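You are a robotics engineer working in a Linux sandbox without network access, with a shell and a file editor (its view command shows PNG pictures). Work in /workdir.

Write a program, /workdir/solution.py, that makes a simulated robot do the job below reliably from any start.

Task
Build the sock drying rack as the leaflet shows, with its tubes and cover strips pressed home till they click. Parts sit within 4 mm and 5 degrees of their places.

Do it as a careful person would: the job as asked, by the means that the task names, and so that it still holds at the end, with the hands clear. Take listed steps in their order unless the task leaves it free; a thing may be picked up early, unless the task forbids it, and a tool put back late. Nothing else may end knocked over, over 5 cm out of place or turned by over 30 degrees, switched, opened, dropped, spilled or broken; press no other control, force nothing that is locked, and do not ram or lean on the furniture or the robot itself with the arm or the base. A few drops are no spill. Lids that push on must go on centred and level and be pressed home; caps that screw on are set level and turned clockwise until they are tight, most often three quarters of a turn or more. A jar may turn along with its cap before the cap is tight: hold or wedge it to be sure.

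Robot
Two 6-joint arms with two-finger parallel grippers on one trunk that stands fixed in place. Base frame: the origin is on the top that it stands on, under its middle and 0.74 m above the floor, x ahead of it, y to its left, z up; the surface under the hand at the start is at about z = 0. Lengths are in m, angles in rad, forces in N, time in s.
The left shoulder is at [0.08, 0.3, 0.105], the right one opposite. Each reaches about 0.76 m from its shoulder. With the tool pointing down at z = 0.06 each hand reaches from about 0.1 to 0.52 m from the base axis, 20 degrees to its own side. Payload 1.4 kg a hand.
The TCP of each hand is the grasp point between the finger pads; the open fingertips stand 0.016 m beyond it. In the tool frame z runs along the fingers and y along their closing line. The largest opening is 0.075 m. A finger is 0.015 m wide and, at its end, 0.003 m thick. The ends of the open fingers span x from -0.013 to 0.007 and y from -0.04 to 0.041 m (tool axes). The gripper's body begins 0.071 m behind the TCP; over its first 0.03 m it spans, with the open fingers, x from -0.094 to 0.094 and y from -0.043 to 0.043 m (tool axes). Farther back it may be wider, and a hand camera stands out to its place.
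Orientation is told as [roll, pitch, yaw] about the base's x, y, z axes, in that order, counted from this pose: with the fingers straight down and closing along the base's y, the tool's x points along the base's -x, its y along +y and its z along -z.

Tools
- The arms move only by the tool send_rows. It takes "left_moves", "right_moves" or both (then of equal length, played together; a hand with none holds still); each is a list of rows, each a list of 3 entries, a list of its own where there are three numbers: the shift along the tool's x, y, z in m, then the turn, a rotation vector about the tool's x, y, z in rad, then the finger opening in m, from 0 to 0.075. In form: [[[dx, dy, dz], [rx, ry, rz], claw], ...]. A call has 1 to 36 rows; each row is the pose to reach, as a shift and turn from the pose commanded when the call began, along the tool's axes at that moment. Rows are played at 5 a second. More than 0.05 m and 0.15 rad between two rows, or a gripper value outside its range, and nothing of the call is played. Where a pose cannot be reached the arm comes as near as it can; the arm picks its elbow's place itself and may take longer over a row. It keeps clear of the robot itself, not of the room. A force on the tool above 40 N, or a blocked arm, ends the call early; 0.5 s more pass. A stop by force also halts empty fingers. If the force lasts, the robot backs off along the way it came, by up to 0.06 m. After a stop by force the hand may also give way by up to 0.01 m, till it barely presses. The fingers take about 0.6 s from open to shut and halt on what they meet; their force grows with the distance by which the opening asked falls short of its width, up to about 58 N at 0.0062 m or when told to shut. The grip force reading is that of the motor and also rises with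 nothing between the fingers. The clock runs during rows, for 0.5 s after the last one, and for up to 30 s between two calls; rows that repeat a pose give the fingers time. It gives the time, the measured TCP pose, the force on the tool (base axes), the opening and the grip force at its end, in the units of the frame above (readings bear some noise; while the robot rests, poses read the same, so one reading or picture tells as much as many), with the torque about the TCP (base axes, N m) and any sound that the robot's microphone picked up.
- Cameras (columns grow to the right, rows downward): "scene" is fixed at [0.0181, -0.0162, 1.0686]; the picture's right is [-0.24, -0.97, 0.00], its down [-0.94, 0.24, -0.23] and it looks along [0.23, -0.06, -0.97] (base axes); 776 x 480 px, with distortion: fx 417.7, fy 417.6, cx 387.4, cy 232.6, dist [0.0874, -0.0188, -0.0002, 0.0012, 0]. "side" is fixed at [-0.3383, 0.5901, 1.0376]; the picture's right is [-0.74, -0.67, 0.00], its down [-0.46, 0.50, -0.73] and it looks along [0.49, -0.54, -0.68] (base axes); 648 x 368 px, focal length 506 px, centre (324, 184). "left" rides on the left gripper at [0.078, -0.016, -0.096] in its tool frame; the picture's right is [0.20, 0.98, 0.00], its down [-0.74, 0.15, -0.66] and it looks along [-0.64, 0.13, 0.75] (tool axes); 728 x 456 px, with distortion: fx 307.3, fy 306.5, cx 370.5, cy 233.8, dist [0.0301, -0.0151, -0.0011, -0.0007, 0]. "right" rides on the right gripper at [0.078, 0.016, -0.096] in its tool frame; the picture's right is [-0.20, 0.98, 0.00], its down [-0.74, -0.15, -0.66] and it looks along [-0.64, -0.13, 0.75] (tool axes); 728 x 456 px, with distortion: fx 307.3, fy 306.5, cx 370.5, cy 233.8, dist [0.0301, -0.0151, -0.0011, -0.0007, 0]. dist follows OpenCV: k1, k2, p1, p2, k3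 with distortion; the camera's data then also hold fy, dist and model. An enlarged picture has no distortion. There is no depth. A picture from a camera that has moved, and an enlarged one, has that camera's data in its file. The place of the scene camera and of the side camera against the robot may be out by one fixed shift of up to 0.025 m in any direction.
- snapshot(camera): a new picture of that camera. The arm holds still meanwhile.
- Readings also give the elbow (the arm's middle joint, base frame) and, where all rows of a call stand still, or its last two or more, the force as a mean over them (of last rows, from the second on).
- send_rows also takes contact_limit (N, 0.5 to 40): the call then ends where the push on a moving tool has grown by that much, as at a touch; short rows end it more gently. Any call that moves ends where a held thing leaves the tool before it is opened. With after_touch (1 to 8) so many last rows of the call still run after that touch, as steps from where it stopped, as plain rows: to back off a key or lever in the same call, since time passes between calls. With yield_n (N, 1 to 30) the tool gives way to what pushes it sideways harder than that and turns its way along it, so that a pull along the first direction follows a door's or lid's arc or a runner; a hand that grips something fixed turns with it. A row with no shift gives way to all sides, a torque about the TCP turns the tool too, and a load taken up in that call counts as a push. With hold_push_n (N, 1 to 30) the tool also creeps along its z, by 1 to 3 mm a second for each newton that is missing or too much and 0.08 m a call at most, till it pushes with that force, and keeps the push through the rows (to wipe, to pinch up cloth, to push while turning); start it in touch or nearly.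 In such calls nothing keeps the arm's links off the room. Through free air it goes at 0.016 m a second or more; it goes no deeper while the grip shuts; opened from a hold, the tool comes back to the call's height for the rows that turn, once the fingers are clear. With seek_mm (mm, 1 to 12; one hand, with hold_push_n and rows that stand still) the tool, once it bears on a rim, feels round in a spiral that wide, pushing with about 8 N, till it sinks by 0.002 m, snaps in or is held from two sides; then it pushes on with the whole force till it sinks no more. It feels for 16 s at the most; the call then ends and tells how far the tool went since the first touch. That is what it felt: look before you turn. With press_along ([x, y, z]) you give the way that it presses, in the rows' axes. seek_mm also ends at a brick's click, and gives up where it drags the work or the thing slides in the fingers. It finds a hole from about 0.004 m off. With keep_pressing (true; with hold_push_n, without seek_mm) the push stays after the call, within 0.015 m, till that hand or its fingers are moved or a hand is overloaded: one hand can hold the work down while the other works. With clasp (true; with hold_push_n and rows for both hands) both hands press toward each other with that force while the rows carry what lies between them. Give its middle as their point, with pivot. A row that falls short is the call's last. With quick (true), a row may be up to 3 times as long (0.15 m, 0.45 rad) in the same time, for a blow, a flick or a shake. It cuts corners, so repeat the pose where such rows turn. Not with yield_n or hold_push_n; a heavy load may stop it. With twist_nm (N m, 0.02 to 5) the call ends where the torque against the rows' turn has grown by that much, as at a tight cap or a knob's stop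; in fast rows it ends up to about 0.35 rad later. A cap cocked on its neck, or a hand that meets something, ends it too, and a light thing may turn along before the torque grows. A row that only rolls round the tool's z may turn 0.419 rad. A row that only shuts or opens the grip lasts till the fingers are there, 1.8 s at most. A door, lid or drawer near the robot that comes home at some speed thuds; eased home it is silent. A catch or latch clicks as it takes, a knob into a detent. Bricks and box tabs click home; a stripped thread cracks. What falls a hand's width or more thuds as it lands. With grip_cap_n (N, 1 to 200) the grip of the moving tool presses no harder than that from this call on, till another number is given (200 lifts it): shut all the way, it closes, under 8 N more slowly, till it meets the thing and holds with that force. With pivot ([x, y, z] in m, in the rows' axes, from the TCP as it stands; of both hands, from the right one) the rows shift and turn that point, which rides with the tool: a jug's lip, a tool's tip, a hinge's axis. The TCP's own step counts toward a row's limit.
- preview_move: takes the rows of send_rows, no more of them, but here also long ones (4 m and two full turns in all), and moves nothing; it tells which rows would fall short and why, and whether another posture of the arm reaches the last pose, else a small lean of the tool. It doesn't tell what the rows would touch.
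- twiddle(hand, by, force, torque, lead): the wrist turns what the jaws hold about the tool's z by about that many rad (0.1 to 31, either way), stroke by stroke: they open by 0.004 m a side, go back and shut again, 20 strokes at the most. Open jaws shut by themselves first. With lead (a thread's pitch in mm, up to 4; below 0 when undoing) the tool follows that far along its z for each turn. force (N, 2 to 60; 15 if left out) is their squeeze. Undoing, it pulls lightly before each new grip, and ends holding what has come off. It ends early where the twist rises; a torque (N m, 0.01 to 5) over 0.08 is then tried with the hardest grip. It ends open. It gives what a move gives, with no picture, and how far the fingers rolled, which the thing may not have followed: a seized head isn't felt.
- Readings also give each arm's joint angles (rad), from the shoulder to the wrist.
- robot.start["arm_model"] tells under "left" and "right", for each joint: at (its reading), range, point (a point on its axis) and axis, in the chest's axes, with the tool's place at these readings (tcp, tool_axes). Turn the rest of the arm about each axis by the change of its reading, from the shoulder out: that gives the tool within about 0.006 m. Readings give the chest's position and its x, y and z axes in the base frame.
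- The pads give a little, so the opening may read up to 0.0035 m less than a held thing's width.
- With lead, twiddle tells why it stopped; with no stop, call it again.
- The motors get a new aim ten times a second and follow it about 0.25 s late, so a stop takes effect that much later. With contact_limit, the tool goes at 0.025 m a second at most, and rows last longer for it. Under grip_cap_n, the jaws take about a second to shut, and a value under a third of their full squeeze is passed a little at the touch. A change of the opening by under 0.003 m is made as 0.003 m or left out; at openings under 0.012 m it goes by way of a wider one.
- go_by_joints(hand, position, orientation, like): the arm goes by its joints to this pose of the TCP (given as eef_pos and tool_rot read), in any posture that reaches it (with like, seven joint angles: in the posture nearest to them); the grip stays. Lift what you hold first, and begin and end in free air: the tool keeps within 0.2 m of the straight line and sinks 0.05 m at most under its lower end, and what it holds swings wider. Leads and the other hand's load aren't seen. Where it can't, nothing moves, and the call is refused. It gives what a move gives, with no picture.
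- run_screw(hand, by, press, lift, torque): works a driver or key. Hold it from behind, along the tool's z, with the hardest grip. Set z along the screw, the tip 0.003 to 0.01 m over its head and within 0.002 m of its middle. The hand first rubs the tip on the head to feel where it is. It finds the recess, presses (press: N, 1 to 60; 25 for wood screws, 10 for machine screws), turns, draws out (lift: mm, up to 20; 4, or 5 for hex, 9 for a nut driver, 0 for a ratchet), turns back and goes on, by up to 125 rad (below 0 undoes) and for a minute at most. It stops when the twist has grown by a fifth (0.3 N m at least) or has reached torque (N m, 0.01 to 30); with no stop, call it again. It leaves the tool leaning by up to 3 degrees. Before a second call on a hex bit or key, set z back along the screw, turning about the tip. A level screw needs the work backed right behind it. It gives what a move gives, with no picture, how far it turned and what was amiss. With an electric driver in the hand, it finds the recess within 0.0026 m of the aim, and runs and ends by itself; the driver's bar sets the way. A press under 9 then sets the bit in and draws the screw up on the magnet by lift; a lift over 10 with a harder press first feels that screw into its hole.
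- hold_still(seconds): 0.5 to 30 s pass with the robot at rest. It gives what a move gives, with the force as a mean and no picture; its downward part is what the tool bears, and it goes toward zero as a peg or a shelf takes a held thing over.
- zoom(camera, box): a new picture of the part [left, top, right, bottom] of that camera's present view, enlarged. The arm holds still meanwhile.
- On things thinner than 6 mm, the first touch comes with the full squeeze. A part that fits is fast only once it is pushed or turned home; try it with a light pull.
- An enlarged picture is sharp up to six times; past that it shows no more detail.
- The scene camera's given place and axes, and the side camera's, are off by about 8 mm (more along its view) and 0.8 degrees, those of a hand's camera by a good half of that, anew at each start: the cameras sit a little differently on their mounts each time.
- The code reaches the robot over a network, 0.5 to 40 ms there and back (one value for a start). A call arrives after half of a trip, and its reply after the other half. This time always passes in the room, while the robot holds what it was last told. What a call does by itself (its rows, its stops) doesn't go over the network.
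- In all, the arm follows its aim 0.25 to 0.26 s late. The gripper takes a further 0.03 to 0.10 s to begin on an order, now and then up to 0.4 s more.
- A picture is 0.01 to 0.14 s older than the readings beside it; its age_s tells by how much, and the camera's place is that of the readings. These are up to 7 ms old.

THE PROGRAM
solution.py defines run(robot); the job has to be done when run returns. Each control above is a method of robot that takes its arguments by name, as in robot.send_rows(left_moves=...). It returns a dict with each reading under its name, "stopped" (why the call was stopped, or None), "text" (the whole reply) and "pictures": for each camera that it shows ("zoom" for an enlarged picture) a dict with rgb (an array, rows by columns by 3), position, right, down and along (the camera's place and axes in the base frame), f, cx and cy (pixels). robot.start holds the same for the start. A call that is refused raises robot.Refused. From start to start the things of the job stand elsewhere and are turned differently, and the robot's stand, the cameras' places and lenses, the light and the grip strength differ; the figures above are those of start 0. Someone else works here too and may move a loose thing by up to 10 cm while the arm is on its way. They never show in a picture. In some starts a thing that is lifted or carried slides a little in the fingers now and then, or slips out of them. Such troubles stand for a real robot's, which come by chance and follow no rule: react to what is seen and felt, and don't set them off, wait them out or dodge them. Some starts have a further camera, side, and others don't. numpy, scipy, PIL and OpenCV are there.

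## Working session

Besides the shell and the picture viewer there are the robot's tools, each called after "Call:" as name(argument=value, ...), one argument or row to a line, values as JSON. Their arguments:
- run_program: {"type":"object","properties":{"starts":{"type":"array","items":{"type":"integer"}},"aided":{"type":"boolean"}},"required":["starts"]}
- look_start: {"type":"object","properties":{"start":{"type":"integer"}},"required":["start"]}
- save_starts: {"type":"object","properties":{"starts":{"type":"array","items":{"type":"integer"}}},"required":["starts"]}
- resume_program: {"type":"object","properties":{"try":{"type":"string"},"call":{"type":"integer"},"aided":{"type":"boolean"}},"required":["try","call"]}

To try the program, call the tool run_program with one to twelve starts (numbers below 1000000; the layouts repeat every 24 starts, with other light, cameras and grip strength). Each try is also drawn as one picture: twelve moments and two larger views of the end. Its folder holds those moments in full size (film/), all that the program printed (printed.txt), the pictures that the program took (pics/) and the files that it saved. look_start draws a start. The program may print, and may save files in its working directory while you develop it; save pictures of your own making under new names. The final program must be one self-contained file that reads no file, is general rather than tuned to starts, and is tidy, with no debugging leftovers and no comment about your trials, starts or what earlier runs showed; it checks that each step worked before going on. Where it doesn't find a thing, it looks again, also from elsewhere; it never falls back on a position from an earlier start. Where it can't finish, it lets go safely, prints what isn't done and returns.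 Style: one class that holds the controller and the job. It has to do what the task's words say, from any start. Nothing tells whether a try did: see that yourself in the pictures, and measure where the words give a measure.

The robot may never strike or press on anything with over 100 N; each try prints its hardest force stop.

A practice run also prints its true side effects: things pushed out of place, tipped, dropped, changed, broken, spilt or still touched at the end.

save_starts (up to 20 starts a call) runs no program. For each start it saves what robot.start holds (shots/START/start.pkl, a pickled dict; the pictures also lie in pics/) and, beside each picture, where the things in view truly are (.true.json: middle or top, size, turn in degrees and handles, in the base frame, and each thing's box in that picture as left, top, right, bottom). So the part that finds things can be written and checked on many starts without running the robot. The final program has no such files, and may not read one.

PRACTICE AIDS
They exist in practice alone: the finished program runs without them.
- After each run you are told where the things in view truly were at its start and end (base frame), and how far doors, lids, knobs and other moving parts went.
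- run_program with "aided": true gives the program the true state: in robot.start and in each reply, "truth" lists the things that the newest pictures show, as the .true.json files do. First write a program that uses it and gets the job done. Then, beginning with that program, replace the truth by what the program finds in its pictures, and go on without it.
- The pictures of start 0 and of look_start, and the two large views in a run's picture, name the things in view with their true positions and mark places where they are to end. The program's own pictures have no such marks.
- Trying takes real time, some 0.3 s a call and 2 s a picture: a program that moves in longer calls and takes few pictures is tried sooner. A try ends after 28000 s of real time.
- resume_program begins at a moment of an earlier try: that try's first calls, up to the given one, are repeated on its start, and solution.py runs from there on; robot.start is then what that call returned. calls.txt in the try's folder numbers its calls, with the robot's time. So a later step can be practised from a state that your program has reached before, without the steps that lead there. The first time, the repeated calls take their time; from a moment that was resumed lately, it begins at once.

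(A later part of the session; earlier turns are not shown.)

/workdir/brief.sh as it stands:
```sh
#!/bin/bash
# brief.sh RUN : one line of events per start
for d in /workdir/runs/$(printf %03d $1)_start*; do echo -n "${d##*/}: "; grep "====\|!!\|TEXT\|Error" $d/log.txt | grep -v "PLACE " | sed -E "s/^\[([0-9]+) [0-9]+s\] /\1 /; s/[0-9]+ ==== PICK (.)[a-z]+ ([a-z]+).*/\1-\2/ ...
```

```bash
cd /workdir && cat src/vision.py
```

```text
# ---------------------------------------------------------------- seeing

def ramp(x, low, high):
    return np.clip((x - low) / (high - low), 0, 1)


def table_colour(picture):
    """The colour that the wooden top has in this camera."""
    pixels = picture["rgb"][::4, ::4].reshape(-1, 3) + 1.0
    red, warm = np.log(pixels[:, 0] / pixels[:, 1]), np.log(pixels[:, 1] / pixels[:, 2])
    wooden = (red > 0.12) & (red < 0.48) & (warm > 0.2) & (warm < 0.65)
    pixels = pixels[wooden] if wooden.sum() > 50 else pixels
    return np.median(pixels[pixels[:, 1] >= np.percentile(pixels[:, 1], 40)], 0)


def likeness(rgb, colour):
    """How much pixels, given relative to the table's colour, look like a material (0 to 1)."""
    log = np.log(np.maximum(rgb, 1e-3))
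    green, warm, light = log[..., 1] - log[..., 0], log[..., 1] - log[..., 2], log[..., 1]
    if colour == TEAL:
        return ramp(green + 0.5 * warm, 0.16, 0.34) * ramp(green, 0.15, 0.25)
    if colour == YELLOW:
        return ramp(warm + 0.4 * light, 0.18, 0.36) * ramp(warm, 0.05, 0.15) * ramp(green, -0.4, -0.3)
    if colour == WHITE:
        lit = ramp(light - 1.5 * warm, 0.25, 0.55) * ramp(warm, 0.02, -0.08)
        return np.maximum(lit, 0.5 * ramp(green - warm, 0.2, 0.35) * ramp(light, -0.6, -0.3)) * ramp(green, 0.45, 0.35)
    if colour == WOOD:
        return ramp(light + 3 * green, -0.4, -0.7) * ramp(green, 0.05, -0.03) * ramp(green, -0.55, -0.4)
    if colour == DARK:
        return ramp(light, -0.3, -0.55) * ramp(green, 0.5, 0.35)
    if colour == GREY:
        return ramp(green - warm, 0.22, 0.4) * ramp(light, 0.35, 0.15)
    return np.ones_like(light)


def make_view(picture, camera):
    """A picture, prepared for fitting, with the camera (a thing) that took it."""
    rgb = cv2.GaussianBlur(picture["rgb"].astype(np.float32), (0, 0), 0.8)
    return SimpleNamespace(camera=camera, rgb=(rgb + 8) / (np.float32(camera.table) + 8),
                           size=np.array(rgb.shape[1::-1]), centre=np.array([picture["cx"], picture["cy"]]),
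                           focal=np.array([picture["f"], picture.get("fy", picture["f"])]),
                           lens=np.asarray(picture.get("dist", np.zeros(5)), float))


def project(view, points):
    """Pixels and depths of world points."""
    local = apply(inv(where(view.camera)), points)
    depth = local[..., 2]
    x, y = np.moveaxis(local[..., :2], -1, 0) / np.maximum(depth, 1e-3)
    k1, k2, p1, p2, k3 = view.lens
    r2 = np.minimum(x * x + y * y, 2.5)
    gain = 1 + r2 * (k1 + r2 * (k2 + r2 * k3)) + 2 * np.clip(p1 * y + p2 * x, -0.01, 0.01)
    return np.stack([x * gain + p2 * r2, y * gain + p1 * r2], -1) * view.focal + view.centre, depth


def in_picture(view, pixels, depth):
    return (depth > 0.02) & np.all((pixels > 3) & (pixels < view.size - 4), axis=-1)


def colours_at(view, pixels):
    return cv2.remap(view.rgb, pixels.astype(np.float32), None, cv2.INTER_LINEAR, borderMode=cv2.BORDER_REPLICATE)


def cast(things, eye, targets):
    """Distance to, and colour of, what the rays from the eye through the targets meet first."""
    rays = unit(targets - eye)
    reach, colour = np.full(len(rays), np.inf), np.full(len(rays), UNSEEN)
    for thing in things:
        T = where(thing)
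        local_eye, local_rays = apply(inv(T), eye), rays @ T[:3, :3]
        for solid in thing.shape.solids:
            way = solid.centre - local_eye
            outside = way @ way - solid.radius ** 2
            near = np.flatnonzero(local_rays @ way > (np.sqrt(outside) if outside > 0 else -np.inf))
            if len(near):
                slope = local_rays[near] @ solid.planes[:, :3].T
                slope[np.abs(slope) < 1e-9] = 1e-9
                cut = -(solid.planes @ np.r_[local_eye, 1]) / slope
                entry, leave = np.where(slope < 0, cut, -np.inf).max(1), np.where(slope > 0, cut, np.inf).min(1)
                first = (entry > 0) & (entry < leave) & (entry < reach[near])
                reach[near[first]], colour[near[first]] = entry[first], solid.colour
    return reach, colour


def keep_samples(group, which):
    for name in ("points", "tangents", "across", "colours", "outline"):
        setattr(group, name, getattr(group, name)[which])
    return group


def edges_in_picture(view, thing):
    """The group of a thing's edge samples that fall into a view, in the thing's frame."""
    rows = thing.shape.edges
    points, tangents, radii = rows[:, :3], rows[:, 3:6], rows[:, 6:7]
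    eye = apply(inv(where(thing)), where(view.camera)[:3, 3])
    across = unit(np.cross(tangents, points - eye))
    toward = np.cross(tangents, across)
    lean = np.clip(np.abs(radii) / np.maximum(np.sum((eye - points) * toward, 1, keepdims=True), 1e-6), 0, 1)
    points = points + radii * np.sqrt(1 - lean ** 2) * across + np.abs(radii) * lean * toward
    group = SimpleNamespace(view=view, thing=thing, points=points, tangents=tangents, across=across,
                            colours=rows[:, 7].astype(int), outline=np.zeros(len(rows), bool))
    return keep_samples(group, in_picture(view, *project(view, apply(where(thing), points))))


def visible_edges(view, things, occluders):
    """Groups of edge samples that nothing hides; `outline` marks those that border another colour."""
    eye = where(view.camera)[:3, 3]
    groups = [g for g in (edges_in_picture(view, thing) for thing in things) if len(g.points)]
    if not groups:
        return []
    targets = []
    for g in groups:
        T = where(g.thing)
        gap = np.maximum(0.0008, 1.5 * np.linalg.norm(apply(T, g.points) - eye, axis=1) / view.focal[0])[:, None]
        targets.append(np.stack([apply(T, g.points + k * gap * g.across) for k in (0, -1, 1)], 1))
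    cuts = np.cumsum([len(t) for t in targets])[:-1]
    hits = [np.split(column.reshape(-1, 3), cuts) for column in cast(occluders, eye, np.vstack(targets).reshape(-1, 3))]
    for g, target, reach, colour in zip(groups, targets, *hits):
        ahead = np.linalg.norm(target[:, :1] - eye, axis=2) - reach
        own = colour[:, 1:] == g.colours[:, None]
        hidden = (ahead[:, 0] > 0.0015) | np.any(~own & (ahead[:, 1:] > 0.004), axis=1)
        g.outline = own[:, 0] != own[:, 1]
        g.across = np.where(own[:, :1], g.across, -g.across)
        keep_samples(g, ~hidden & own.any(1))
    return [g for g in groups if len(g.points)]


def locate_samples(g):
    """Projects a group's samples; their normals point out of the thing."""
    g.world = apply(where(g.thing), g.points)
    steps = apply(where(g.thing), g.points + 1e-4 * np.array([g.tangents, g.across]))
    g.pixels, depth = project(g.view, g.world)
    g.depth = np.maximum(depth, 0.01)
    tangent, outward = project(g.view, steps)[0] - g.pixels
    normals = unit(tangent)[:, ::-1] * [1, -1]
    g.normals = normals * np.where(np.sum(normals * outward, 1) < 0, -1, 1)[:, None]
    g.noise = np.hypot(0.4, 0.00015 * g.view.focal[0] / g.depth)


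def sample_slopes(g, free):
    """Pixels by which each sample moves along its normal per small motion of each free thing."""
    camera = where(g.view.camera)
    local = apply(inv(camera), g.world)
    slope = np.c_[g.normals, -np.sum(g.normals * local[:, :2], 1) / g.depth]
    slope = slope * (g.view.focal[0] / g.depth)[:, None] @ camera[:3, :3].T
    J = np.zeros((len(local), 6 * len(free)))
    seen, seeing = lineage(g.thing), lineage(g.view.camera)
    for i, thing in enumerate(free):
        sign = (thing in seen) - (thing in seeing)
        if sign:
            T = where(thing)
            J[:, 6 * i:6 * i + 6] = sign * np.c_[slope @ T[:3, :3], np.cross(g.world - T[:3, 3], slope) @ T[:3, :3]]
    return J


def match_samples(g, reach):
    """Finds each sample's edge in the picture, within `reach` pixels along its normal."""
    step = np.maximum(reach / 11, 0.7)[:, None]
    offsets = np.arange(-14, 15) * step
    rgb = colours_at(g.view, g.pixels[:, None] + offsets[..., None] * g.normals[:, None])
    change = np.linalg.norm(rgb[:, 2:] - rgb[:, :-2], axis=2)
    before, peak, after = change[:, 1:-3], change[:, 2:-2], change[:, 3:-1]
    contrast = peak / (0.3 + rgb[:, 3:-3].mean(2))
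    like = np.ones(offsets.shape)
    for colour in np.unique(g.colours):
        like[g.colours == colour] = likeness(rgb[g.colours == colour], colour)
    inner, outer = like[:, :-6], like[:, 6:]
    plain = (~g.outline | (g.colours == STEEL))[:, None]
    fitting = np.where(plain, np.maximum(inner, outer), inner * (1 - 0.9 * outer))
    offsets = offsets[:, 3:-3]
    score = fitting * contrast / (contrast + 0.08) * (contrast > 0.035) * (peak >= before) * (peak > after)
    score *= np.exp(-0.7 * (offsets / reach[:, None]) ** 2) * (np.abs(offsets) <= reach[:, None])
    best = np.arange(len(score)), score.argmax(1)
    bend = np.minimum(before[best] - 2 * peak[best] + after[best], -1e-6)
    g.miss = offsets[best] + np.clip(0.5 * (before[best] - after[best]) / bend, -0.5, 0.5) * step[:, 0]
    g.found = score[best] > 0.12


def fit_edges(views, things, free, occluders, rounds=9):
    """Moves the free things, within their play, till the edges of `things` match the views."""
    priors = np.array([thing.local for thing in free])
    play = np.concatenate([thing.play for thing in free])
    for k, share in enumerate(np.r_[np.geomspace(2.5, 0.1, rounds - 2), 0, 0]):
        if k % 3 == 0 or k == rounds - 2:
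            groups = [g for view in views for g in visible_edges(view, things, occluders)]
        rows = [np.zeros((0, len(play) + 1))]
        for g in groups:
            locate_samples(g)
            J = sample_slopes(g, free)
            doubt = np.minimum(share * np.linalg.norm(J * play, axis=1), 90)
            match_samples(g, np.maximum(doubt, 6 * g.noise))
            close = doubt * g.depth / g.view.focal[0] < 0.002
            noise = np.hypot(g.noise, doubt / 6) * np.where(g.outline, 1, 1.5)
            rows.append((np.c_[J, g.miss] / noise[:, None])[g.found & (g.outline | close)])
        rows = np.vstack(rows)
        J, miss = rows[:, :-1], rows[:, -1]
        drift = twist(inv(priors) @ np.array([thing.local for thing in free])).ravel()
        step = np.zeros(len(play))
        for _ in range(5):
            weight = 0.2 / (1 + ((miss - J @ step) / 2.5) ** 2) ** 2
            information = (J.T * weight) @ J + np.diag(play ** -2.0)
            step = np.linalg.solve(information, J.T @ (weight * miss) - drift / play ** 2)
        for thing, motion in zip(free, step.reshape(-1, 6)):
            thing.local = thing.local @ untwist(motion)
    return SimpleNamespace(views=views, groups=groups, free=free, covariance=inv(information))


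def support(fit, things=None, camera=None):
    """The share of the outline samples that lie on an edge of the picture, and their count."""
    hits = [g.found[g.outline] for g in fit.groups
            if (things is None or g.thing in things) and (camera is None or camera is g.view.camera)]
    hits = np.concatenate(hits + [np.zeros(0, bool)])
    return hits.sum() / max(len(hits), 1), len(hits)


def covariance_of(fit, thing):
    i = 6 * fit.free.index(thing)
    return fit.covariance[i:i + 6, i:i + 6]


def motions(x=0, y=0, z=0, pitch=0, yaw=0):
    """A grid of small motions, out to so many millimetres and degrees."""
    limits, steps = spread((x, y, z), (0, pitch, yaw)), spread(2.5, 1.5)
    ranges = [np.arange(-count, count + 1) * step for count, step in zip(np.round(limits / steps), steps)]
    return untwist(np.stack(np.meshgrid(*ranges), -1).reshape(-1, 6))


def align(views, things, mover, candidates, occluders):
    """Gives `mover` that motion which lays the most of the things' outline on borders of their colour."""
    moves = np.float32(where(mover) @ candidates @ inv(where(mover)))
    score = -2 * np.linalg.norm(twist(candidates) / spread(30, 15), axis=1)
    for g in (g for view in views for g in visible_edges(view, things, occluders) if g.outline.any()):
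        keep_samples(g, g.outline)
        sides = apply(where(g.thing), g.points + np.multiply.outer((-0.002, 0.002), g.across)).reshape(-1, 3)
        pixels, depth = project(g.view, np.float32(sides) @ moves[:, :3, :3].transpose(0, 2, 1) + moves[:, None, :3, 3])
        inner, outer = np.split(colours_at(g.view, pixels), 2, axis=1)
        contrast = np.linalg.norm(inner - outer, axis=2) ** 2 * in_picture(g.view, pixels, depth)[:, :len(g.points)]
        score += np.sum(likeness(inner, g.colours[0]) * contrast / (contrast + 0.04), axis=1)
    mover.local = mover.local @ candidates[score.argmax()]


MAP_STEP = 0.0025
MAP_X, MAP_Y = np.arange(-0.12, 0.8, MAP_STEP), np.arange(-1.05, 1.05, MAP_STEP)


def top_map(view, height):
    """The picture as seen from straight above on a level plane, and which cells it covers."""
    x, y = np.meshgrid(MAP_X, MAP_Y, indexing="ij")
    pixels, depth = project(view, np.stack([x, y, np.full_like(x, height)], -1))
    return colours_at(view, pixels), in_picture(view, pixels, depth)


def match_bars(view, colour, height, length, width, rows=(0,), count=6):
    """The likeliest places (score, x, y, heading) for parallel bars of one colour lying level."""
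    rgb, covered = top_map(view, height)
    like = np.float32(likeness(rgb, colour) * covered)
    half = int(np.hypot(length / 2, width / 2 + max(rows)) / MAP_STEP) + 6
    dx, dy = np.mgrid[-half:half + 1, -half:half + 1] * MAP_STEP
    best, headings = np.full(like.shape, -1, np.float32), np.zeros(like.shape)
    for heading in np.radians(np.arange(0, 180, 3.0)):
        u, v = dx * np.cos(heading) + dy * np.sin(heading), dy * np.cos(heading) - dx * np.sin(heading)
        beside = np.min([np.abs(v - row) for row in rows], 0) - width / 2
        beyond = np.abs(u) - length / 2
        out = np.maximum(beside, beyond)
        inside = ramp(out, 0.001, -0.001)
        border = ramp(out, 0.001, 0.004) * (out < 0.012) * np.where(beside < 0, 4, 1)
        score = cv2.filter2D(like, -1, np.float32(inside / inside.sum() - border / border.sum()),
                             borderType=cv2.BORDER_CONSTANT)
        headings[score > best] = heading
        best = np.maximum(best, score)
    places = []
    for _ in range(count):
        i, j = np.unravel_index(best.argmax(), best.shape)
        places.append((best[i, j], MAP_X[i], MAP_Y[j], headings[i, j]))
        dx, dy, heading = MAP_X[:, None] - MAP_X[i], MAP_Y - MAP_Y[j], headings[i, j]
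        best[(np.abs(dx * np.cos(heading) + dy * np.sin(heading)) < 0.7 * length)
             & (np.abs(dy * np.cos(heading) - dx * np.sin(heading)) < 0.8 * width + 0.006)] = -1
    return places


def leaflet_pose(view, base_centre):
    """Where the leaflet stands behind the base: a wide pale patch with bare wood in front of it and beside it."""
    rgb, covered = top_map(view, 0.01)
    pale = np.float32(np.where(covered, np.maximum(likeness(rgb, GREY), likeness(rgb, WHITE)), 0.5))
    behind, beside = np.mgrid[-24:25, -100:101] * MAP_STEP
    inside = (behind >= 0) & (np.abs(beside) < 0.215)
    around = (behind > -0.025) & ~inside
    score = cv2.filter2D(pale, -1, np.float32(inside / inside.sum() - around / around.sum()))
    score[(MAP_X[:, None] < base_centre[0] + 0.1) | (np.abs(MAP_Y - base_centre[1]) > 0.3)] = -1
    i, j = np.unravel_index(score.argmax(), score.shape)
    return shifted((MAP_X[i] - 0.015, MAP_Y[j], 0)) @ turned(2, -np.pi / 2)
```

```bash
cd /workdir && cat src/plan.py src/dev.py src/draw.py lib.py t3.py show.py
```

```text
# ---------------------------------------------------------------- planning

def chain(*beads):
    """Spheres (x, y, z, radius); between two given ones comes the count of steps from one to the next."""
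    steps = [np.linspace(a, b, count + 1)[1:] for a, count, b in zip(beads[::2], beads[1::2], beads[2::2])]
    return np.vstack([beads[0], *steps])


def bar_grasps(height, offsets):
    """Tool poses across a lying bar, and how awkward each is."""
    offset, tilt = (grid.ravel() for grid in np.meshgrid(offsets, np.radians(np.arange(-30, 46, 7.5))))
    poses = shifted(np.outer(offset, EX) + height * UP) @ turned(1, -tilt) @ TOOL_DOWN
    return poses, ((offset - 0.01) / 0.06) ** 2 + (tilt / 0.7) ** 2


def tube_grasps():
    height, tilt = (grid.ravel() for grid in np.meshgrid((0.085, 0.1, 0.12, 0.14), np.radians(np.arange(15, 70, 9))))
    poses = shifted(np.outer(height, UP)) @ turned(1, -tilt) @ TOOL_DOWN
    return poses, ((height - 0.085) / 0.06) ** 2 + ((tilt - 0.6) / 0.5) ** 2


def fingertip_poses():
    """Tool poses that put the corner of the shut fingertips on a spot."""
    tilt = np.radians(np.arange(5, 56, 5))
    return turned(1, -tilt) @ TOOL_DOWN @ shifted((-0.005, 0, -0.0145)), ((tilt - 0.25) / 0.5) ** 2


def either_way(axis, turns):
    """The given turns of a part, each also with its ends swapped about that axis."""
    return np.concatenate([turns, turned(axis, np.pi) @ turns])


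def handling(width, opening, depth, grasps, alike, beads, ends, rolls=(0,)):
    """How a kind of part is handled: `depth` is how far it goes into its seat, `alike` are the turns
    that leave it looking the same, and `rolls` the angles by which it may lean over when reach is short."""
    return SimpleNamespace(width=width, opening=opening, depth=depth, grasps=grasps[0], awkward=grasps[1],
                           alike=alike, beads=np.vstack(beads), ends=np.array(ends, float), rolls=np.radians(rolls))


SPINS = np.radians(np.arange(0, 360, 12))
ROLLS = (0, -4, 4, -8, 8, -12, 12, -16, 16, -21, 21)
HANDLING = {
    "tube": handling(0.016, 0.046, 0.028, tube_grasps(), either_way(0, turned(2, SPINS)),
                     [chain((0, 0, 0.008, TUBE_R), 9, (0, 0, 0.152, TUBE_R))], [(0, 0, 0), (0, 0, 0.06)]),
    "rail": handling(0.02, 0.042, 0.017, bar_grasps(0.033, np.linspace(-0.08, 0.08, 9)), either_way(2, [np.eye(4)]),
                     [chain((-0.1, 0, 0.029, 0.012), 12, (0.1, 0, 0.029, 0.012)),
                      chain((-SOCKET_Y, 0, 0.012, 0.014), 1, (SOCKET_Y, 0, 0.012, 0.014))],
                     [(-SOCKET_Y, 0, 0), (SOCKET_Y, 0, 0)], ROLLS),
    "rod": handling(0.01, 0.028, 0.012, bar_grasps(0.006, np.linspace(-0.06, 0.06, 5)), either_way(2, turned(0, SPINS)),
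                    [chain((-0.126, 0, 0, 0.006), 18, (0.126, 0, 0, 0.006))], [(-SOCKET_X, 0, 0), (SOCKET_X, 0, 0)]),
    "strip": handling(0.02, 0.042, 0.008, bar_grasps(0.0175, np.linspace(-0.08, 0.08, 9)), either_way(2, [np.eye(4)]),
                      [chain((-0.103, y, 0.005, 0.005), 12, (0.103, y, 0.005, 0.005)) for y in (-0.005, 0.005)],
                      [(-PEG_X, 0, 0), (PEG_X, 0, 0)], ROLLS)}
HANDLING["tube"].alike[len(SPINS):, 2, 3] = TUBE_LENGTH
HANDLING["spot"] = handling(0, 0, 0.006, fingertip_poses(), turned(2, SPINS), [(0, 0, 0.005, 0)], [(0, 0, 0)])
HOVER = 0.008  # gap under a part while it is lined up with its seat
HARDEST_PRESS = 32.0

LINK_BEADS = {1: chain((0, 0, 0.17, 0.04), 2, (0, 0, 0.27, 0.045)),
              2: chain((-0.03, 0, 0.02, 0.07), 1, (-0.06, 0, 0.1, 0.04), 3, (-0.06, 0, 0.245, 0.045)),
              3: chain((-0.02, 0, 0.07, 0.06))}
PALM_BEADS = np.vstack([chain((-0.05, 0, -0.18, 0.045), 2, (-0.05, 0, -0.11, 0.042))]
                       + [chain((-0.084, y, -0.076, 0.016), 3, (-0.004, y, -0.076, 0.016)) for y in (-0.032, 0, 0.032)])
FINGER_BEADS = chain((-0.002, 0, -0.05, 0.0105), 4, (0.004, 0, -0.014, 0.0035), 4, (0.005, 0, 0.013, 0.002), 1,
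                     (-0.003, 0, 0.013, 0.002), 4, (-0.025, 0, -0.016, 0.003), 3, (-0.045, 0, -0.043, 0.008), 3,
                     (-0.088, 0, -0.059, 0.009))


def arm_beads(arm, q, gap, load=None):
    """Centres and radii of spheres that fill an arm in the postures q; `load` holds more, in the tool's frame."""
    fingers = [FINGER_BEADS + np.outer(gap / 2 + FINGER_BEADS[:, 3], (0, side, 0, 0)) for side in (-1, 1)]
    eye = arm.camera.local[:3, 3]
    camera = chain((0, eye[1], -0.116, 0.013), 2, (0.05, eye[1], -0.116, 0.013), 1, (*(eye + (0.009, 0, -0.011)), 0.03))
    sets = [*LINK_BEADS.items(), (6, np.vstack([PALM_BEADS, camera, *fingers]))] + ([] if load is None else [(6, load)])
    frames = true_frames(arm.hand, arm.errors, q)
    centres = [beads[..., :3] @ frames[:, link, :3, :3].transpose(0, 2, 1) + frames[:, link, None, :3, 3]
               for link, beads in sets]
    radii = [beads.reshape(-1, *beads.shape[-2:])[0, :, 3] for _, beads in sets]
    return np.float32(np.concatenate(centres, 1)), np.float32(np.concatenate(radii))


def load_beads(kind, grasps):
    """The spheres of a held part in the tool's frame."""
    beads = HANDLING[kind].beads
    placed = np.c_[beads[:, :3], np.ones(len(beads))] @ np.swapaxes(inv(grasps), -1, -2)
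    placed[..., 3] = beads[:, 3]
    return placed


def obstacles_of(things, other_arm):
    """The rounded boxes that an arm has to keep clear of."""
    boxes = [(where(thing) @ shifted(row[:3]), row[3:]) for thing in things for row in thing.shape.bulk]
    centres, radii = arm_beads(other_arm, other_arm.q[None], 0)
    boxes += [(shifted(centre), (0, 0, 0, radius + 0.02)) for centre, radius in zip(centres[0], radii) if radius > 0.02]
    boxes += [(where(other_arm.tool) @ shifted((-0.04, 0, -0.04)), (0.05, 0.05, 0.05, 0.02))]
    frames, sizes = np.float32(inv([T for T, _ in boxes])), np.float32([size for _, size in boxes])
    return SimpleNamespace(turns=frames[:, :3, :3].transpose(1, 2, 0).copy(), shifts=frames[:, :3, 3].T,
                           halves=sizes[:, :3].T, radii=sizes[:, 3])


def clearance(arm, q, gap, load, obstacles):
    """The least distance, in each posture, to the obstacles, to the table and from the hand to the upper arm."""
    centres, radii = arm_beads(arm, q, gap, load)
    nearest = []
    for points in np.array_split(centres.reshape(-1, 3), 1 + centres.size // 6000):
        squares = sum(np.maximum(np.abs(points @ turn + shift) - half, 0) ** 2
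                      for turn, shift, half in zip(obstacles.turns, obstacles.shifts, obstacles.halves))
        nearest.append(np.minimum((np.sqrt(squares) - obstacles.radii).min(1), points[:, 2] + 0.002))
    upper, hand = slice(len(LINK_BEADS[1])), slice(sum(map(len, LINK_BEADS.values())), None)
    own = np.linalg.norm(centres[:, hand, None] - centres[:, None, upper], axis=3) - radii[hand, None] - radii[upper]
    return np.minimum((np.concatenate(nearest).reshape(len(q), -1) - radii).min(1), own.min((1, 2)))


def posture(arm, T):
    return motor_angles(arm.hand, arm.errors, T @ inv(arm.bias))


def easy_posture(arm, T):
    """Postures that bring the TCP to T, with the fingers swung outward as far as the wrist's limit demands."""
    T = T.copy()
    out = T[..., :3, 3] - T[..., :3, :3] @ TCP_OFFSET - ARM_FOOT[arm.hand]
    yaw = np.arctan2(out[..., 1], out[..., 0])
    for _ in range(9):
        q = posture(arm, T)
        excess = np.nan_to_num(np.maximum(q[..., 3] - Q_HIGH[3], (Q_LOW[2] - q[..., 2]) / 3) + 0.04, nan=0.15)
        if np.all(excess < 0.002):
            break
        swing = turned(2, yaw) @ turned(1, -0.8 * np.clip(excess, 0, 0.25)) @ turned(2, -yaw)
        T[..., :3, :3] = (swing @ T)[..., :3, :3]
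    return q


def stations(kind, T):
    """Where the tool passes when it takes or sets down a part at T: empty, there, hovering, and clear above."""
    depth = HANDLING[kind].depth
    between_fingers = unit(UP - T[..., :3, 1] * T[..., 2:3, 1])
    away = T @ shifted((0, 0, -0.055)) if kind == "tube" else shifted(0.045 * between_fingers) @ T
    return away, T, shifted((depth + HOVER) * UP) @ T, shifted((depth + 0.035) * UP) @ T


def press_offset(arm, q, point, force):
    """By how much the motors' aim has to lead the posture q for the tool to exert a force at a point."""
    return joint_torques(true_frames(arm.hand, arm.errors, q), point, force) * (1 / STIFFNESS + ERROR_MEAN[6:12])


def visit_costs(arm, kind, poses, grasps, obstacles):
    """How hard it is to take or set down a part at each of the poses with each of the grasps; inf if impossible."""
    T = (poses[:, None] @ grasps).reshape(-1, 4, 4)
    costs = np.full(len(T), np.inf)
    able = np.flatnonzero(headroom(joint_angles(inv(shifted(ARM_FOOT[arm.hand])) @ T)) > -0.1)
    away, at, hover, above = stations(kind, T[able])
    q = np.array([easy_posture(arm, away), posture(arm, at), posture(arm, hover), easy_posture(arm, above)])
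    room = headroom(q[1:3]).min(0)
    if kind in ("tube", "spot"):
        room = np.minimum(room, headroom(q[1] + press_offset(arm, q[1], at[:, :3, 3], -HARDEST_PRESS * UP)) + 0.04)
    good = (room > 0.04) & (headroom(q).min(0) > 0.01)
    able, q, room = able[good], q[:, good], room[good]
    if len(able):
        how, load = HANDLING[kind], load_beads(kind, grasps[able % len(grasps)])
        space = np.min([clearance(arm, q[0], how.opening, None, obstacles) - 0.006,
                        clearance(arm, q[1], how.opening, None, obstacles),
                        clearance(arm, q[3], how.width, load, obstacles) - 0.006], 0)
        stretch = ramp(q[1, :, 2], 1.0, 0.4) + ramp(np.abs(q[1, :, 4]), 0.7, 1.3)
        costs[able] = np.where(space > 0.0005, 3 * ramp(space, 0.012, 0) ** 3 + 2 * ramp(room, 0.2, 0.04) ** 2
                               + 2 * stretch ** 2, np.inf)
    return costs.reshape(len(poses), -1)


def best_visits(arm, kind, pose, grasps, obstacles):
    """For each grasp: the least cost of a visit to a part at that pose, and the turn of the part that gives it."""
    how = HANDLING[kind]
    turns = (how.alike[:, None] @ turned(0, how.rolls)).reshape(-1, 4, 4)
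    leaning = np.tile(np.abs(how.rolls) / 0.07, len(how.alike))
    costs = visit_costs(arm, kind, pose @ turns, grasps, obstacles) + (leaning + 0.5 * leaning ** 2)[:, None]
    return costs.min(0), turns[costs.argmin(0)]


LEVERS = np.array([0.4, 0.4, 0.35, 0.25, 0.2, 0.12])  # m that the hand moves per rad of each joint


def span(a, b):
    return np.linalg.norm((b - a) * LEVERS, axis=-1)


def find_route(start, goal, space_at, rng):
    """Postures from start to goal with free straight moves between them (two random trees), or None."""
    ends = np.array([start, goal])
    least = space_at(ends)
    least = np.minimum(0.7 * least, least - 0.002)

    def free(a, b):
        q = np.linspace(a, b, 2 + int(span(a, b) / 0.012))
        return np.all(space_at(q) >= np.minimum((least + 0.12 * span(ends, q[:, None])).min(1), 0.035))

    trees = [[[start]], [[goal]]]
    route = [start, goal] if free(start, goal) else None
    for attempt in range(1500):
        if route:
            return shorten(route, free, rng)
        side = attempt % 2
        aim = start + rng.uniform() * (goal - start) + rng.normal((0, -0.25, -0.25, 0, 0, 0), 0.25 + attempt / 1500)
        branch = min(trees[side], key=lambda path: span(path[-1], aim))
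        step = (aim - branch[-1]) * min(1, rng.uniform(0.03, 0.25) / span(branch[-1], aim))
        node = np.clip(branch[-1] + step, Q_LOW + 0.05, Q_HIGH - 0.05)
        if free(branch[-1], node):
            trees[side].append(branch + [node])
            other = min(trees[1 - side], key=lambda path: span(path[-1], node))
            if free(node, other[-1]):
                route = (branch + [node] + other[::-1])[::-1 if side else 1]
    return None


def shorten(route, free, rng):
    for _ in range(12):
        i, j = np.sort(rng.integers(len(route), size=2))
        if j > i + 1 and free(route[i], route[j]):
            route = route[:i + 1] + route[j:]
    return route


def paced(a, b, step=0.04):
    """Postures for the rows from a to b, easing in and out, with the tool moving by at most `step` a row."""
    for count in range(2, 400):
        share = (1 - np.cos(np.linspace(0, np.pi, count + 1))) / 4 + np.linspace(0, 0.5, count + 1)
        q = a + share[:, None] * (b - a)
        tool = link_frames(q)[:, 6]
        moves = np.linalg.norm(twist(inv(tool[:-1]) @ tool[1:]).reshape(-1, 2, 3), axis=2)
        if np.all(moves < (step, 3.3 * step)) and np.abs(np.diff(q, axis=0)).max() < 4 * step:
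            break
    return list(q[1:])

# ======== dev only
import pickle,time,traceback,os
np.set_printoptions(precision=1,suppress=True,linewidth=170)
DEV=SimpleNamespace(times={},truth=[],n=0,b=None,t=0,calls=0,t0=time.time(),out=open('log.txt','w',buffering=1))
def say(*a): print(f'[{DEV.calls} {DEV.t:.0f}s]',*a,file=DEV.out)
NAMES={'rack base':('base',.017),'notched rail':('rail',.0235),'cover strip':('strip',.005),'drying rod':('rod',0),'upright tube':('tube',.08),'tube holder':('holder',.016)}
def mid(t): return apply(where(t),[0,0,dict(NAMES.values()).get(t.kind,0)])
def versus(t):
    c=[x for x in DEV.truth if NAMES.get(x['name'],'?')[0]==t.kind]
    if not c: return f'{t.kind}@{mid(t)*1000}'
    x=min(c,key=lambda x:np.linalg.norm(x['centre']-mid(t)))
    return f"{t.kind} true {np.array(x['centre'])*1000} tilt {x['tilt']} est-true {(mid(t)-x['centre'])*1000}"
class Spy:
    def __init__(s,r): s.r=r;s.start=r.start;s.Refused=r.Refused
    def __getattr__(s,n):
        def f(**k):
            t=time.time();r=getattr(s.r,n)(**k);e=DEV.times.setdefault(n+k.get('camera',''),[0,0]);e[0]+=1;e[1]+=time.time()-t;DEV.calls+=1;DEV.t=r.get('time',DEV.t)
            if r.get('truth') and r.get('pictures'): DEV.truth=r['truth']
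            extra=[l for l in r['text'].split('\n') if not l.startswith(('time','left_','right_','chest','taken','left joints allow','right joints allow','stops so far'))]
            if extra and n not in('zoom',): say('TEXT',n,extra)
            return r
        return f
_fit=fit_edges
def fit_edges(views,things,free,occ,rounds=9):
    before=[t.local for t in free];F=_fit(views,things,free,occ,rounds);DEV.n+=1
    os.makedirs('fits',exist_ok=True);tile([draw(F,v) for v in views],min(2,len(views)),f'fits/{DEV.n:03d}.jpg')
    sup={}
    for g in F.groups: sup.setdefault((g.view.camera,),None) if 0 else None
    kinds=sorted({t.kind for t in things})
    say(f'  fit {DEV.n}',' | '.join(c.kind+': '+' '.join('%s %.2f/%d'%(k,*s) for k in kinds for s in[support(F,[t for t in things if t.kind==k],c)] if s[1]) for c in {id(v.camera):v.camera for v in views}.values()))
    if len(free)<5: say('     ',*[f'{t.kind} {twist(inv(b)@t.local)*1000}' for t,b in zip(free,before)])
    return F
def wrap(name,after=None,before=None):
    f=getattr(RackBuilder,name)
    def g(self,*a,**k):
        if before: before(self,*a,**k)
        r=f(self,*a,**k)
        if after: after(self,r,*a,**k)
        return r
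    setattr(RackBuilder,name,g)
def dpose(A,B): return np.r_[B[:3,3]-A[:3,3],twist(B@inv(A))[3:]]*1000
wrap('survey',lambda s,r:[say(versus(t)) for DEV.truth in[s.robot.start.get('truth',[])] for t in s.things[1:]])
wrap('calibrate',lambda s,r,a:say('errors',a.hand,len(a.sightings),a.errors*1000))
wrap('settle',lambda s,r,a,q,*k:say('settle',dpose(link_frames(q)[6],link_frames(a.q)[6])))
wrap('glide',lambda s,r,a,T,*k,**kw:say('glide',dpose(T,where(a.tool)),'F',r[a.hand+'_ft_force'],'gap',a.gap))
wrap('press',lambda s,r,a,T,p,f:say('press',f,dpose(T,where(a.tool)),'F',r[a.hand+'_mean force']))
wrap('look',lambda s,r,a,loose=(),*k,**kw:[say('   ',versus(t)) for t in [*loose,a.load] if t and t.shape])
wrap('misplacement',lambda s,r,*a:say('misplaced',r.ravel()*1000))
wrap('pick',before=lambda s,a,p,g:say('==== PICK',a.hand,p.kind,mid(p)*1000,'grasp',g[:3,3]*1000,np.degrees(np.arctan2(g[0,2],-g[2,2])).round()))
wrap('place',lambda s,r,a,p,t:say('==== PLACED',p.kind,apply(inv(where(t)),mid(p))*1000),lambda s,a,p,t:say('==== PLACE',p.kind,t.local[:3,3]*1000))
wrap('lose',before=lambda s,t:say('!! LOSE',t.kind,mid(t)*1000))
wrap('locate',lambda s,r,t:say('locate',t.kind,bool(r),versus(t)))
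wrap('inspect',lambda s,r:[say('   ',versus(t)) for t in s.group_of(s.base) if t.kind in('strip',)])
wrap('recover',before=lambda s:say('!! TROUBLE',traceback.format_exc().strip().split('\n')[-1]))
wrap('press_strip',before=lambda s,t:say('==== PRESS'))
_run=run
def run(robot):
    try: _run(Spy(robot))
    except Exception: say(traceback.format_exc());print(traceback.format_exc()[-600:])
    print('real',round(time.time()-DEV.t0),'cpu',round(time.process_time()),{k:(a,round(b)) for k,(a,b) in DEV.times.items()})

np.set_printoptions(precision=2,suppress=True,linewidth=170)
def draw(fit,view,scale=1):
    im=np.clip(view.rgb*np.array([150,115,85]),0,255).astype(np.uint8)[...,::-1].copy()
    im=cv2.resize(im,None,fx=scale,fy=scale)
    for e in fit.groups:
        if e.view is not view: continue
        for p,f,m,o,n in zip(e.pixels,e.found,e.miss,e.outline,e.noise):
            c=((0,255,0) if o else (255,255,0)) if f and abs(m)<3.5*n else ((0,0,255) if o else (255,0,255))
            if abs(p).max()<5000: cv2.circle(im,tuple((((p+.5)*scale-.5)*16).astype(int).tolist()),12,c,-1,cv2.LINE_AA,4)
    return im
def tile(ims,cols,name='v/a.png',sc=1):
    H=max(i.shape[0] for i in ims);W=max(i.shape[1] for i in ims)
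    ims=[cv2.copyMakeBorder(i,0,H-i.shape[0],0,W-i.shape[1],0) for i in ims]
    while len(ims)%cols: ims.append(ims[0]*0)
    cv2.imwrite(name,cv2.resize(np.vstack([np.hstack(ims[i:i+cols]) for i in range(0,len(ims),cols)]),None,fx=sc,fy=sc,interpolation=cv2.INTER_AREA))
import pickle,sys,time,json,os
PARTS=[f for f in ('kin','shapes','vision','plan','main') if os.path.exists(f'/workdir/src/{f}.py')]
for _f in PARTS: exec(compile(open(f'/workdir/src/{_f}.py').read(),f'/workdir/src/{_f}.py','exec'))
exec(open('/workdir/src/draw.py').read())
def load(s): return pickle.load(open(f'/workdir/shots/{s}/start.pkl','rb'))
from lib import *
from lay import things
def world(s):
    T=things(s);W=[make_thing('fixtures',np.eye(4))]
    of=lambda n:[t for t in T if t['name']==n]
    P=lambda t,z,a=0:shifted([*t['centre'][:2],z])@turned(2,np.radians(t['yaw']+a))
    base=make_thing('base',P(of('rack base')[0],0));W.append(base)
    for n,k,z,a in(('upright tube','tube',.005,0),('notched rail','rail',0,90),('drying rod','rod',.023,0),('cover strip','strip',0,90)):
        W+=[make_thing(k,P(t,z,a)) for t in of(n)]
    for n,k in(('upright tube','holder'),('drying rod','rest')):
        W.append(make_thing(k,P(dict(centre=np.mean([t['centre'] for t in of(n)],0),yaw=of(n)[0]['yaw']),0)))
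    W.append(make_thing('leaflet',shifted([.54,base.local[1,3],0])@turned(2,-np.pi/2)))
    return W,base
if __name__=='__main__':
  for s in map(int,sys.argv[1:]):
    W,base=world(s);d=load(s);arms=[make_arm(h,d) for h in('left','right')];seats=make_seats(base);t0=time.time()
    for a,k in zip(arms,(1,-1)):
        a.q=np.array([k*2.2,-.3,1.2,1.3,0,0]);a.tool.local=true_frames(a.hand,a.errors,a.q)[6]
    print('layout',s)
    for kind in seats:
        how=HANDLING[kind];parts=[t for t in W if t.kind==kind]
        C=np.zeros((2,len(parts),len(parts)));PK=np.zeros((2,len(parts)));PL=PK.copy()
        for i,a in enumerate(arms):
            pk=np.array([best_visits(a,kind,where(p),how.grasps,obstacles_of([t for t in W if t is not p],arms[1-i]))[0] for p in parts])
            pl=np.array([best_visits(a,kind,where(p),how.grasps,obstacles_of(W,arms[1-i]))[0] for p in seats[kind]])
            C[i]=(pk[:,None]+pl[None]+how.awkward).min(2);PK[i]=(pk+how.awkward).min(1);PL[i]=(pl+how.awkward).min(1)
        r,c=linear_sum_assignment(np.minimum(C.min(0),99))
        print(f'  {kind:5s}',' '.join(f"{'LR'[C[:,i,j].argmin()]}{C[:,i,j].min():.1f}" for i,j in zip(r,c)),*(('pick',PK.T.round(0).tolist(),'place',PL.T.round(0).tolist()) if C.min(0)[r,c].max()>7 else ()))
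        for p,t in zip(parts,seats[kind]): p.local=where(t)
    print('  time',round(time.time()-t0,1))
# show.py COLS SCALE run_start:fit ...
import sys,cv2,glob,numpy as np
exec(open('/workdir/src/draw.py').read())
ims=[]
for a in sys.argv[3:]:
    r,s,n=a.split(':')
    for k in n.split(','): ims.append(cv2.imread(f'/workdir/runs/{int(r):03d}_start{s}/fits/{int(k):03d}.jpg'))
tile(ims,int(sys.argv[1]),sc=float(sys.argv[2]))
```

```bash
cd /workdir && ./brief.sh 12; ls runs; nproc
```

```text
012_start0: r-tube 68 TEXT send_rows ["right hand out of reach, approached as far as the arm can: row 2 (row 2: the arm would meet the robot's body; short by 0.007 m and 0.035 rad)"] KeyError: 'right_mean force' 
012_start10: r-tube * ok r-tube * ok r-tube 166 TEXT send_rows ["right hand out of reach, approached as far as the arm can: row 1 (row 1: the arm would meet the robot's body; short by 0.003 m and 0.017 rad)"] KeyError: 'right_mean force' 
012_start14: r-tube 45 TEXT send_rows ["right hand out of reach, approached as far as the arm can: row 3 (row 3: the arm would meet the robot's body; short by 0.006 m and 0.017 rad)", 'heard KeyError: 'right_mean force' 
012_start17: r-tube * ok r-tube 92 TEXT send_rows ['heard: snap', 'stopped in row 9 (right hand): the arm was blocked; the commanded pose is now the measured one'] 92 !! TROUBLE RuntimeError: stopped in row 9 (right hand): the arm was blocked; the commanded pose is now the measured one 
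012_start2: r-tube * ok r-tube * ok r-tube * ok r-tube 175 TEXT send_rows ['heard: snap', 'stopped in row 11 (right hand): the arm was blocked; the commanded pose is now the measured one'] 175 !! TROUBLE RuntimeError: stopped in row 11 (right hand): the arm was blocked; the commanded pose is now the measured one  raise RuntimeError(reply["stopped"]) RuntimeError: stopped in row 11 (right hand): the arm was blocked; the commanded pose is now the measured one 
012_start3: r-tube * ok r-tube * ok 99 TEXT send_rows ["right hand out of reach, approached as far as the arm can: row 23 (row 23: the arm can't take that pose from this posture; short by 0.017 m and 0.052  r-tube 103 TEXT send_rows ["right hand out of reach, approached as far as the arm can: row 14 (row 14: the arm can't take that pose from this posture; short by 0.01 m and 0.035  
012_start5: r-tube * ok 67 TEXT send_rows ["right hand out of reach, approached as far as the arm can: row 18 (row 18: the arm can't take that pose from this posture; short by 0.006 m and 0.035  r-tube 70 !! TROUBLE RuntimeError: there is no free way for the arm r-tube 72 !! TROUBLE RuntimeError: there is no free way for the arm r-tube 74 !! TROUBLE RuntimeError: there is no free way for the arm 
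012_start8: r-tube * ok r-tube * ok r-tube * ok l-tube * ok r-rail ok l-rail ok l-rod ok l-rod ok l-rod ok l-rod ok l-rod ok l-rod ok l-strip ok P 465 TEXT send_rows ["left hand out of reach, approached as far as the arm can: row 5 (row 5: the arm would meet the robot's body; short by 0.008 m and 0.035 rad)"] KeyError: 'left_mean force' 
003_start5
004_start17
005_start17
006_start17
007_start17
007_start7
008_start12
009_start7
010_start7
011_start0
011_start11
011_start14
011_start21
012_start0
012_start10
012_start14
012_start17
012_start2
012_start3
012_start5
012_start8
2
```

```bash
cd /workdir && tail -32 runs/012_start0/log.txt | cut -c1-220; ls runs/012_start0; tail -8 runs/012_start0/calls.txt | cut -c1-600
```

```text
[64 142s] glide [-1.1  0.1  1.8  3.2 -3.  -1.8] F [-0.7, 2.4, 3.9] gap 0.0149
[65 144s] press 6 [-1.5 -0.2  0.5 -0.5  7.5 -0.2] F [-0.71, 1.48, 6.46]
[65 144s] misplaced [-2.1 -0.2  0.5 -1.7 -0.2  0.5]
[66 145s] press 14 [-2.6  1.  -0.5  5.5 14.3  2.9] F [-0.41, 1.03, 13.69]
[67 147s] press 22 [-4.9  0.1 -3.1  1.4 24.9  3.4] F [0.53, 1.56, 20.67]
[68 148s] TEXT send_rows ["right hand out of reach, approached as far as the arm can: row 2 (row 2: the arm would meet the robot's body; short by 0.007 m and 0.035 rad)"]
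[68 148s] Traceback (most recent call last):
  File "solution.py", line 1457, in run
    try: _run(Spy(robot))
         ~~~~^^^^^^^^^^^^
  File "solution.py", line 1382, in run
    RackBuilder(robot).build()
    ~~~~~~~~~~~~~~~~~~~~~~~~^^
  File "solution.py", line 1369, in build
    self.place(arm, part, seat)
    ~~~~~~~~~~^^^^^^^^^^^^^^^^^
  File "solution.py", line 1436, in g
    r=f(self,*a,**k)
  File "solution.py", line 1314, in place
    self.press_home(arm, part, T, where(seat)[:3, 3])
    ~~~~~~~~~~~~~~~^^^^^^^^^^^^^^^^^^^^^^^^^^^^^^^^^^
  File "solution.py", line 1293, in press_home
    self.press(arm, T, point, force)
    ~~~~~~~~~~^^^^^^^^^^^^^^^^^^^^^^
  File "solution.py", line 1437, in g
    if after: after(self,r,*a,**k)
              ~~~~~^^^^^^^^^^^^^^^
  File "solution.py", line 1445, in <lambda>
    wrap('press',lambda s,r,a,T,p,f:say('press',f,dpose(T,where(a.tool)),'F',r[a.hand+'_mean force']))
                                                                             ~^^^^^^^^^^^^^^^^^^^^^^
KeyError: 'right_mean force'

calls.txt
film
film.png
fits
log.txt
pics
printed.txt
solution.py
61 139.2 s send_rows
62 139.2 s snapshot
63 139.3 s zoom
64 141.8 s send_rows
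65 143.6 s send_rows
66 145.3 s send_rows
67 147.1 s send_rows
68 148.0 s send_rows
```

```bash
cd /workdir && grep -n -B12 -A14 "out of reach" runs/012_start5/log.txt | cut -c1-220
```

```text
108-[56 135s]     tube true [ 332. -318.  121.] tilt 2 est-true [  0.1 -11.8  -0.8]
109-[56 135s] misplaced [-1.2 -0.4 34.2 -0.7 -0.2 34.2]
110-[57 137s] glide [ 0.5 -0.2 -0.2  1.1 -0.8  0.7] F [-0.3, 1.2, 3.1] gap 0.0147
111-[58 139s] press 6 [-0.2 -0.3 -0.9  1.4  2.1  2.7] F [0.56, 0.31, 4.45]
112-[58 139s] misplaced [-0.4 -0.2 -0.9 -0.3 -0.3 -0.9]
113-[59 142s] press 14 [-2.   0.5 -2.   2.4 13.   4.6] F [1.06, -0.38, 11.14]
114-[60 144s] TEXT send_rows ['heard: snap']
115-[60 144s] press 22 [-4.5  0.3 -8.2  2.4 29.9  1.5] F [1.11, 0.15, 17.15]
116-[64 150s] glide [  1.9   0.6   3.6   1.9 -13.9   4.3] F [-0.1, -0.2, -2.4] gap 0.046
117-[66 150s]   fit 27 right: base 0.98/58 holder 1.00/78 rail 0.99/337 strip 1.00/11 tube 0.99/310 | scene: base 0.92/135 holder 0.62/24 rail 0.99/120 rod 0.91/191 strip 0.54/52 tube 0.85/13
118-[66 150s]       link [ 0.1 -0.1  0.2  2.7 -2.5  2.9]
119-[66 150s] ==== PLACED tube [ 0.  0. 80.]
120:[67 155s] TEXT send_rows ["right hand out of reach, approached as far as the arm can: row 18 (row 18: the arm can't take that pose from this posture; short by 0.006 m and 0.035 rad)"]
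121-[69 156s]   fit 28 scene: base 0.99/181 holder 1.00/111 rail 0.96/335 rod 1.00/625 strip 0.99/262 tube 0.98/396
122-[69 156s]       base [ 0.  -0.   0.   0.   0.1  0. ]
123-[70 156s]   fit 29 scene: base 0.95/173 tube 0.99/96
124-[70 156s]       base [-0.7  0.1  0.   0.   0.   1.8]
125-[70 156s] base true [ 280. -192.   17.] tilt 0 est-true [ -0.  -13.5   0. ]
126-[70 156s] rail true [ 355. -505.   24.] tilt 0 est-true [  0.7 -12.4  -0.5]
127-[70 156s] rail true [ 446. -163.   24.] tilt 0 est-true [ -0.3 -12.8  -0.5]
128-[70 156s] strip true [ 254. -474.    5.] tilt 0 est-true [  1.1 -13.   -0. ]
129-[70 156s] strip true [ 133. -495.    5.] tilt 0 est-true [  0.4 -14.2  -0. ]
130-[70 156s] rest@[292.  141.2  -0. ]
131-[70 156s] rod true [374. 126.  23.] tilt 8 est-true [ -1.9 -13.1  -0.1]
132-[70 156s] rod true [342. 137.  23.] tilt 8 est-true [ -1.9 -12.8  -0.1]
133-[70 156s] rod true [310. 148.  23.] tilt 8 est-true [ -2.  -12.5  -0.1]
134-[70 156s] rod true [277. 160.  23.] tilt 8 est-true [ -1.  -13.2  -0.1]
```

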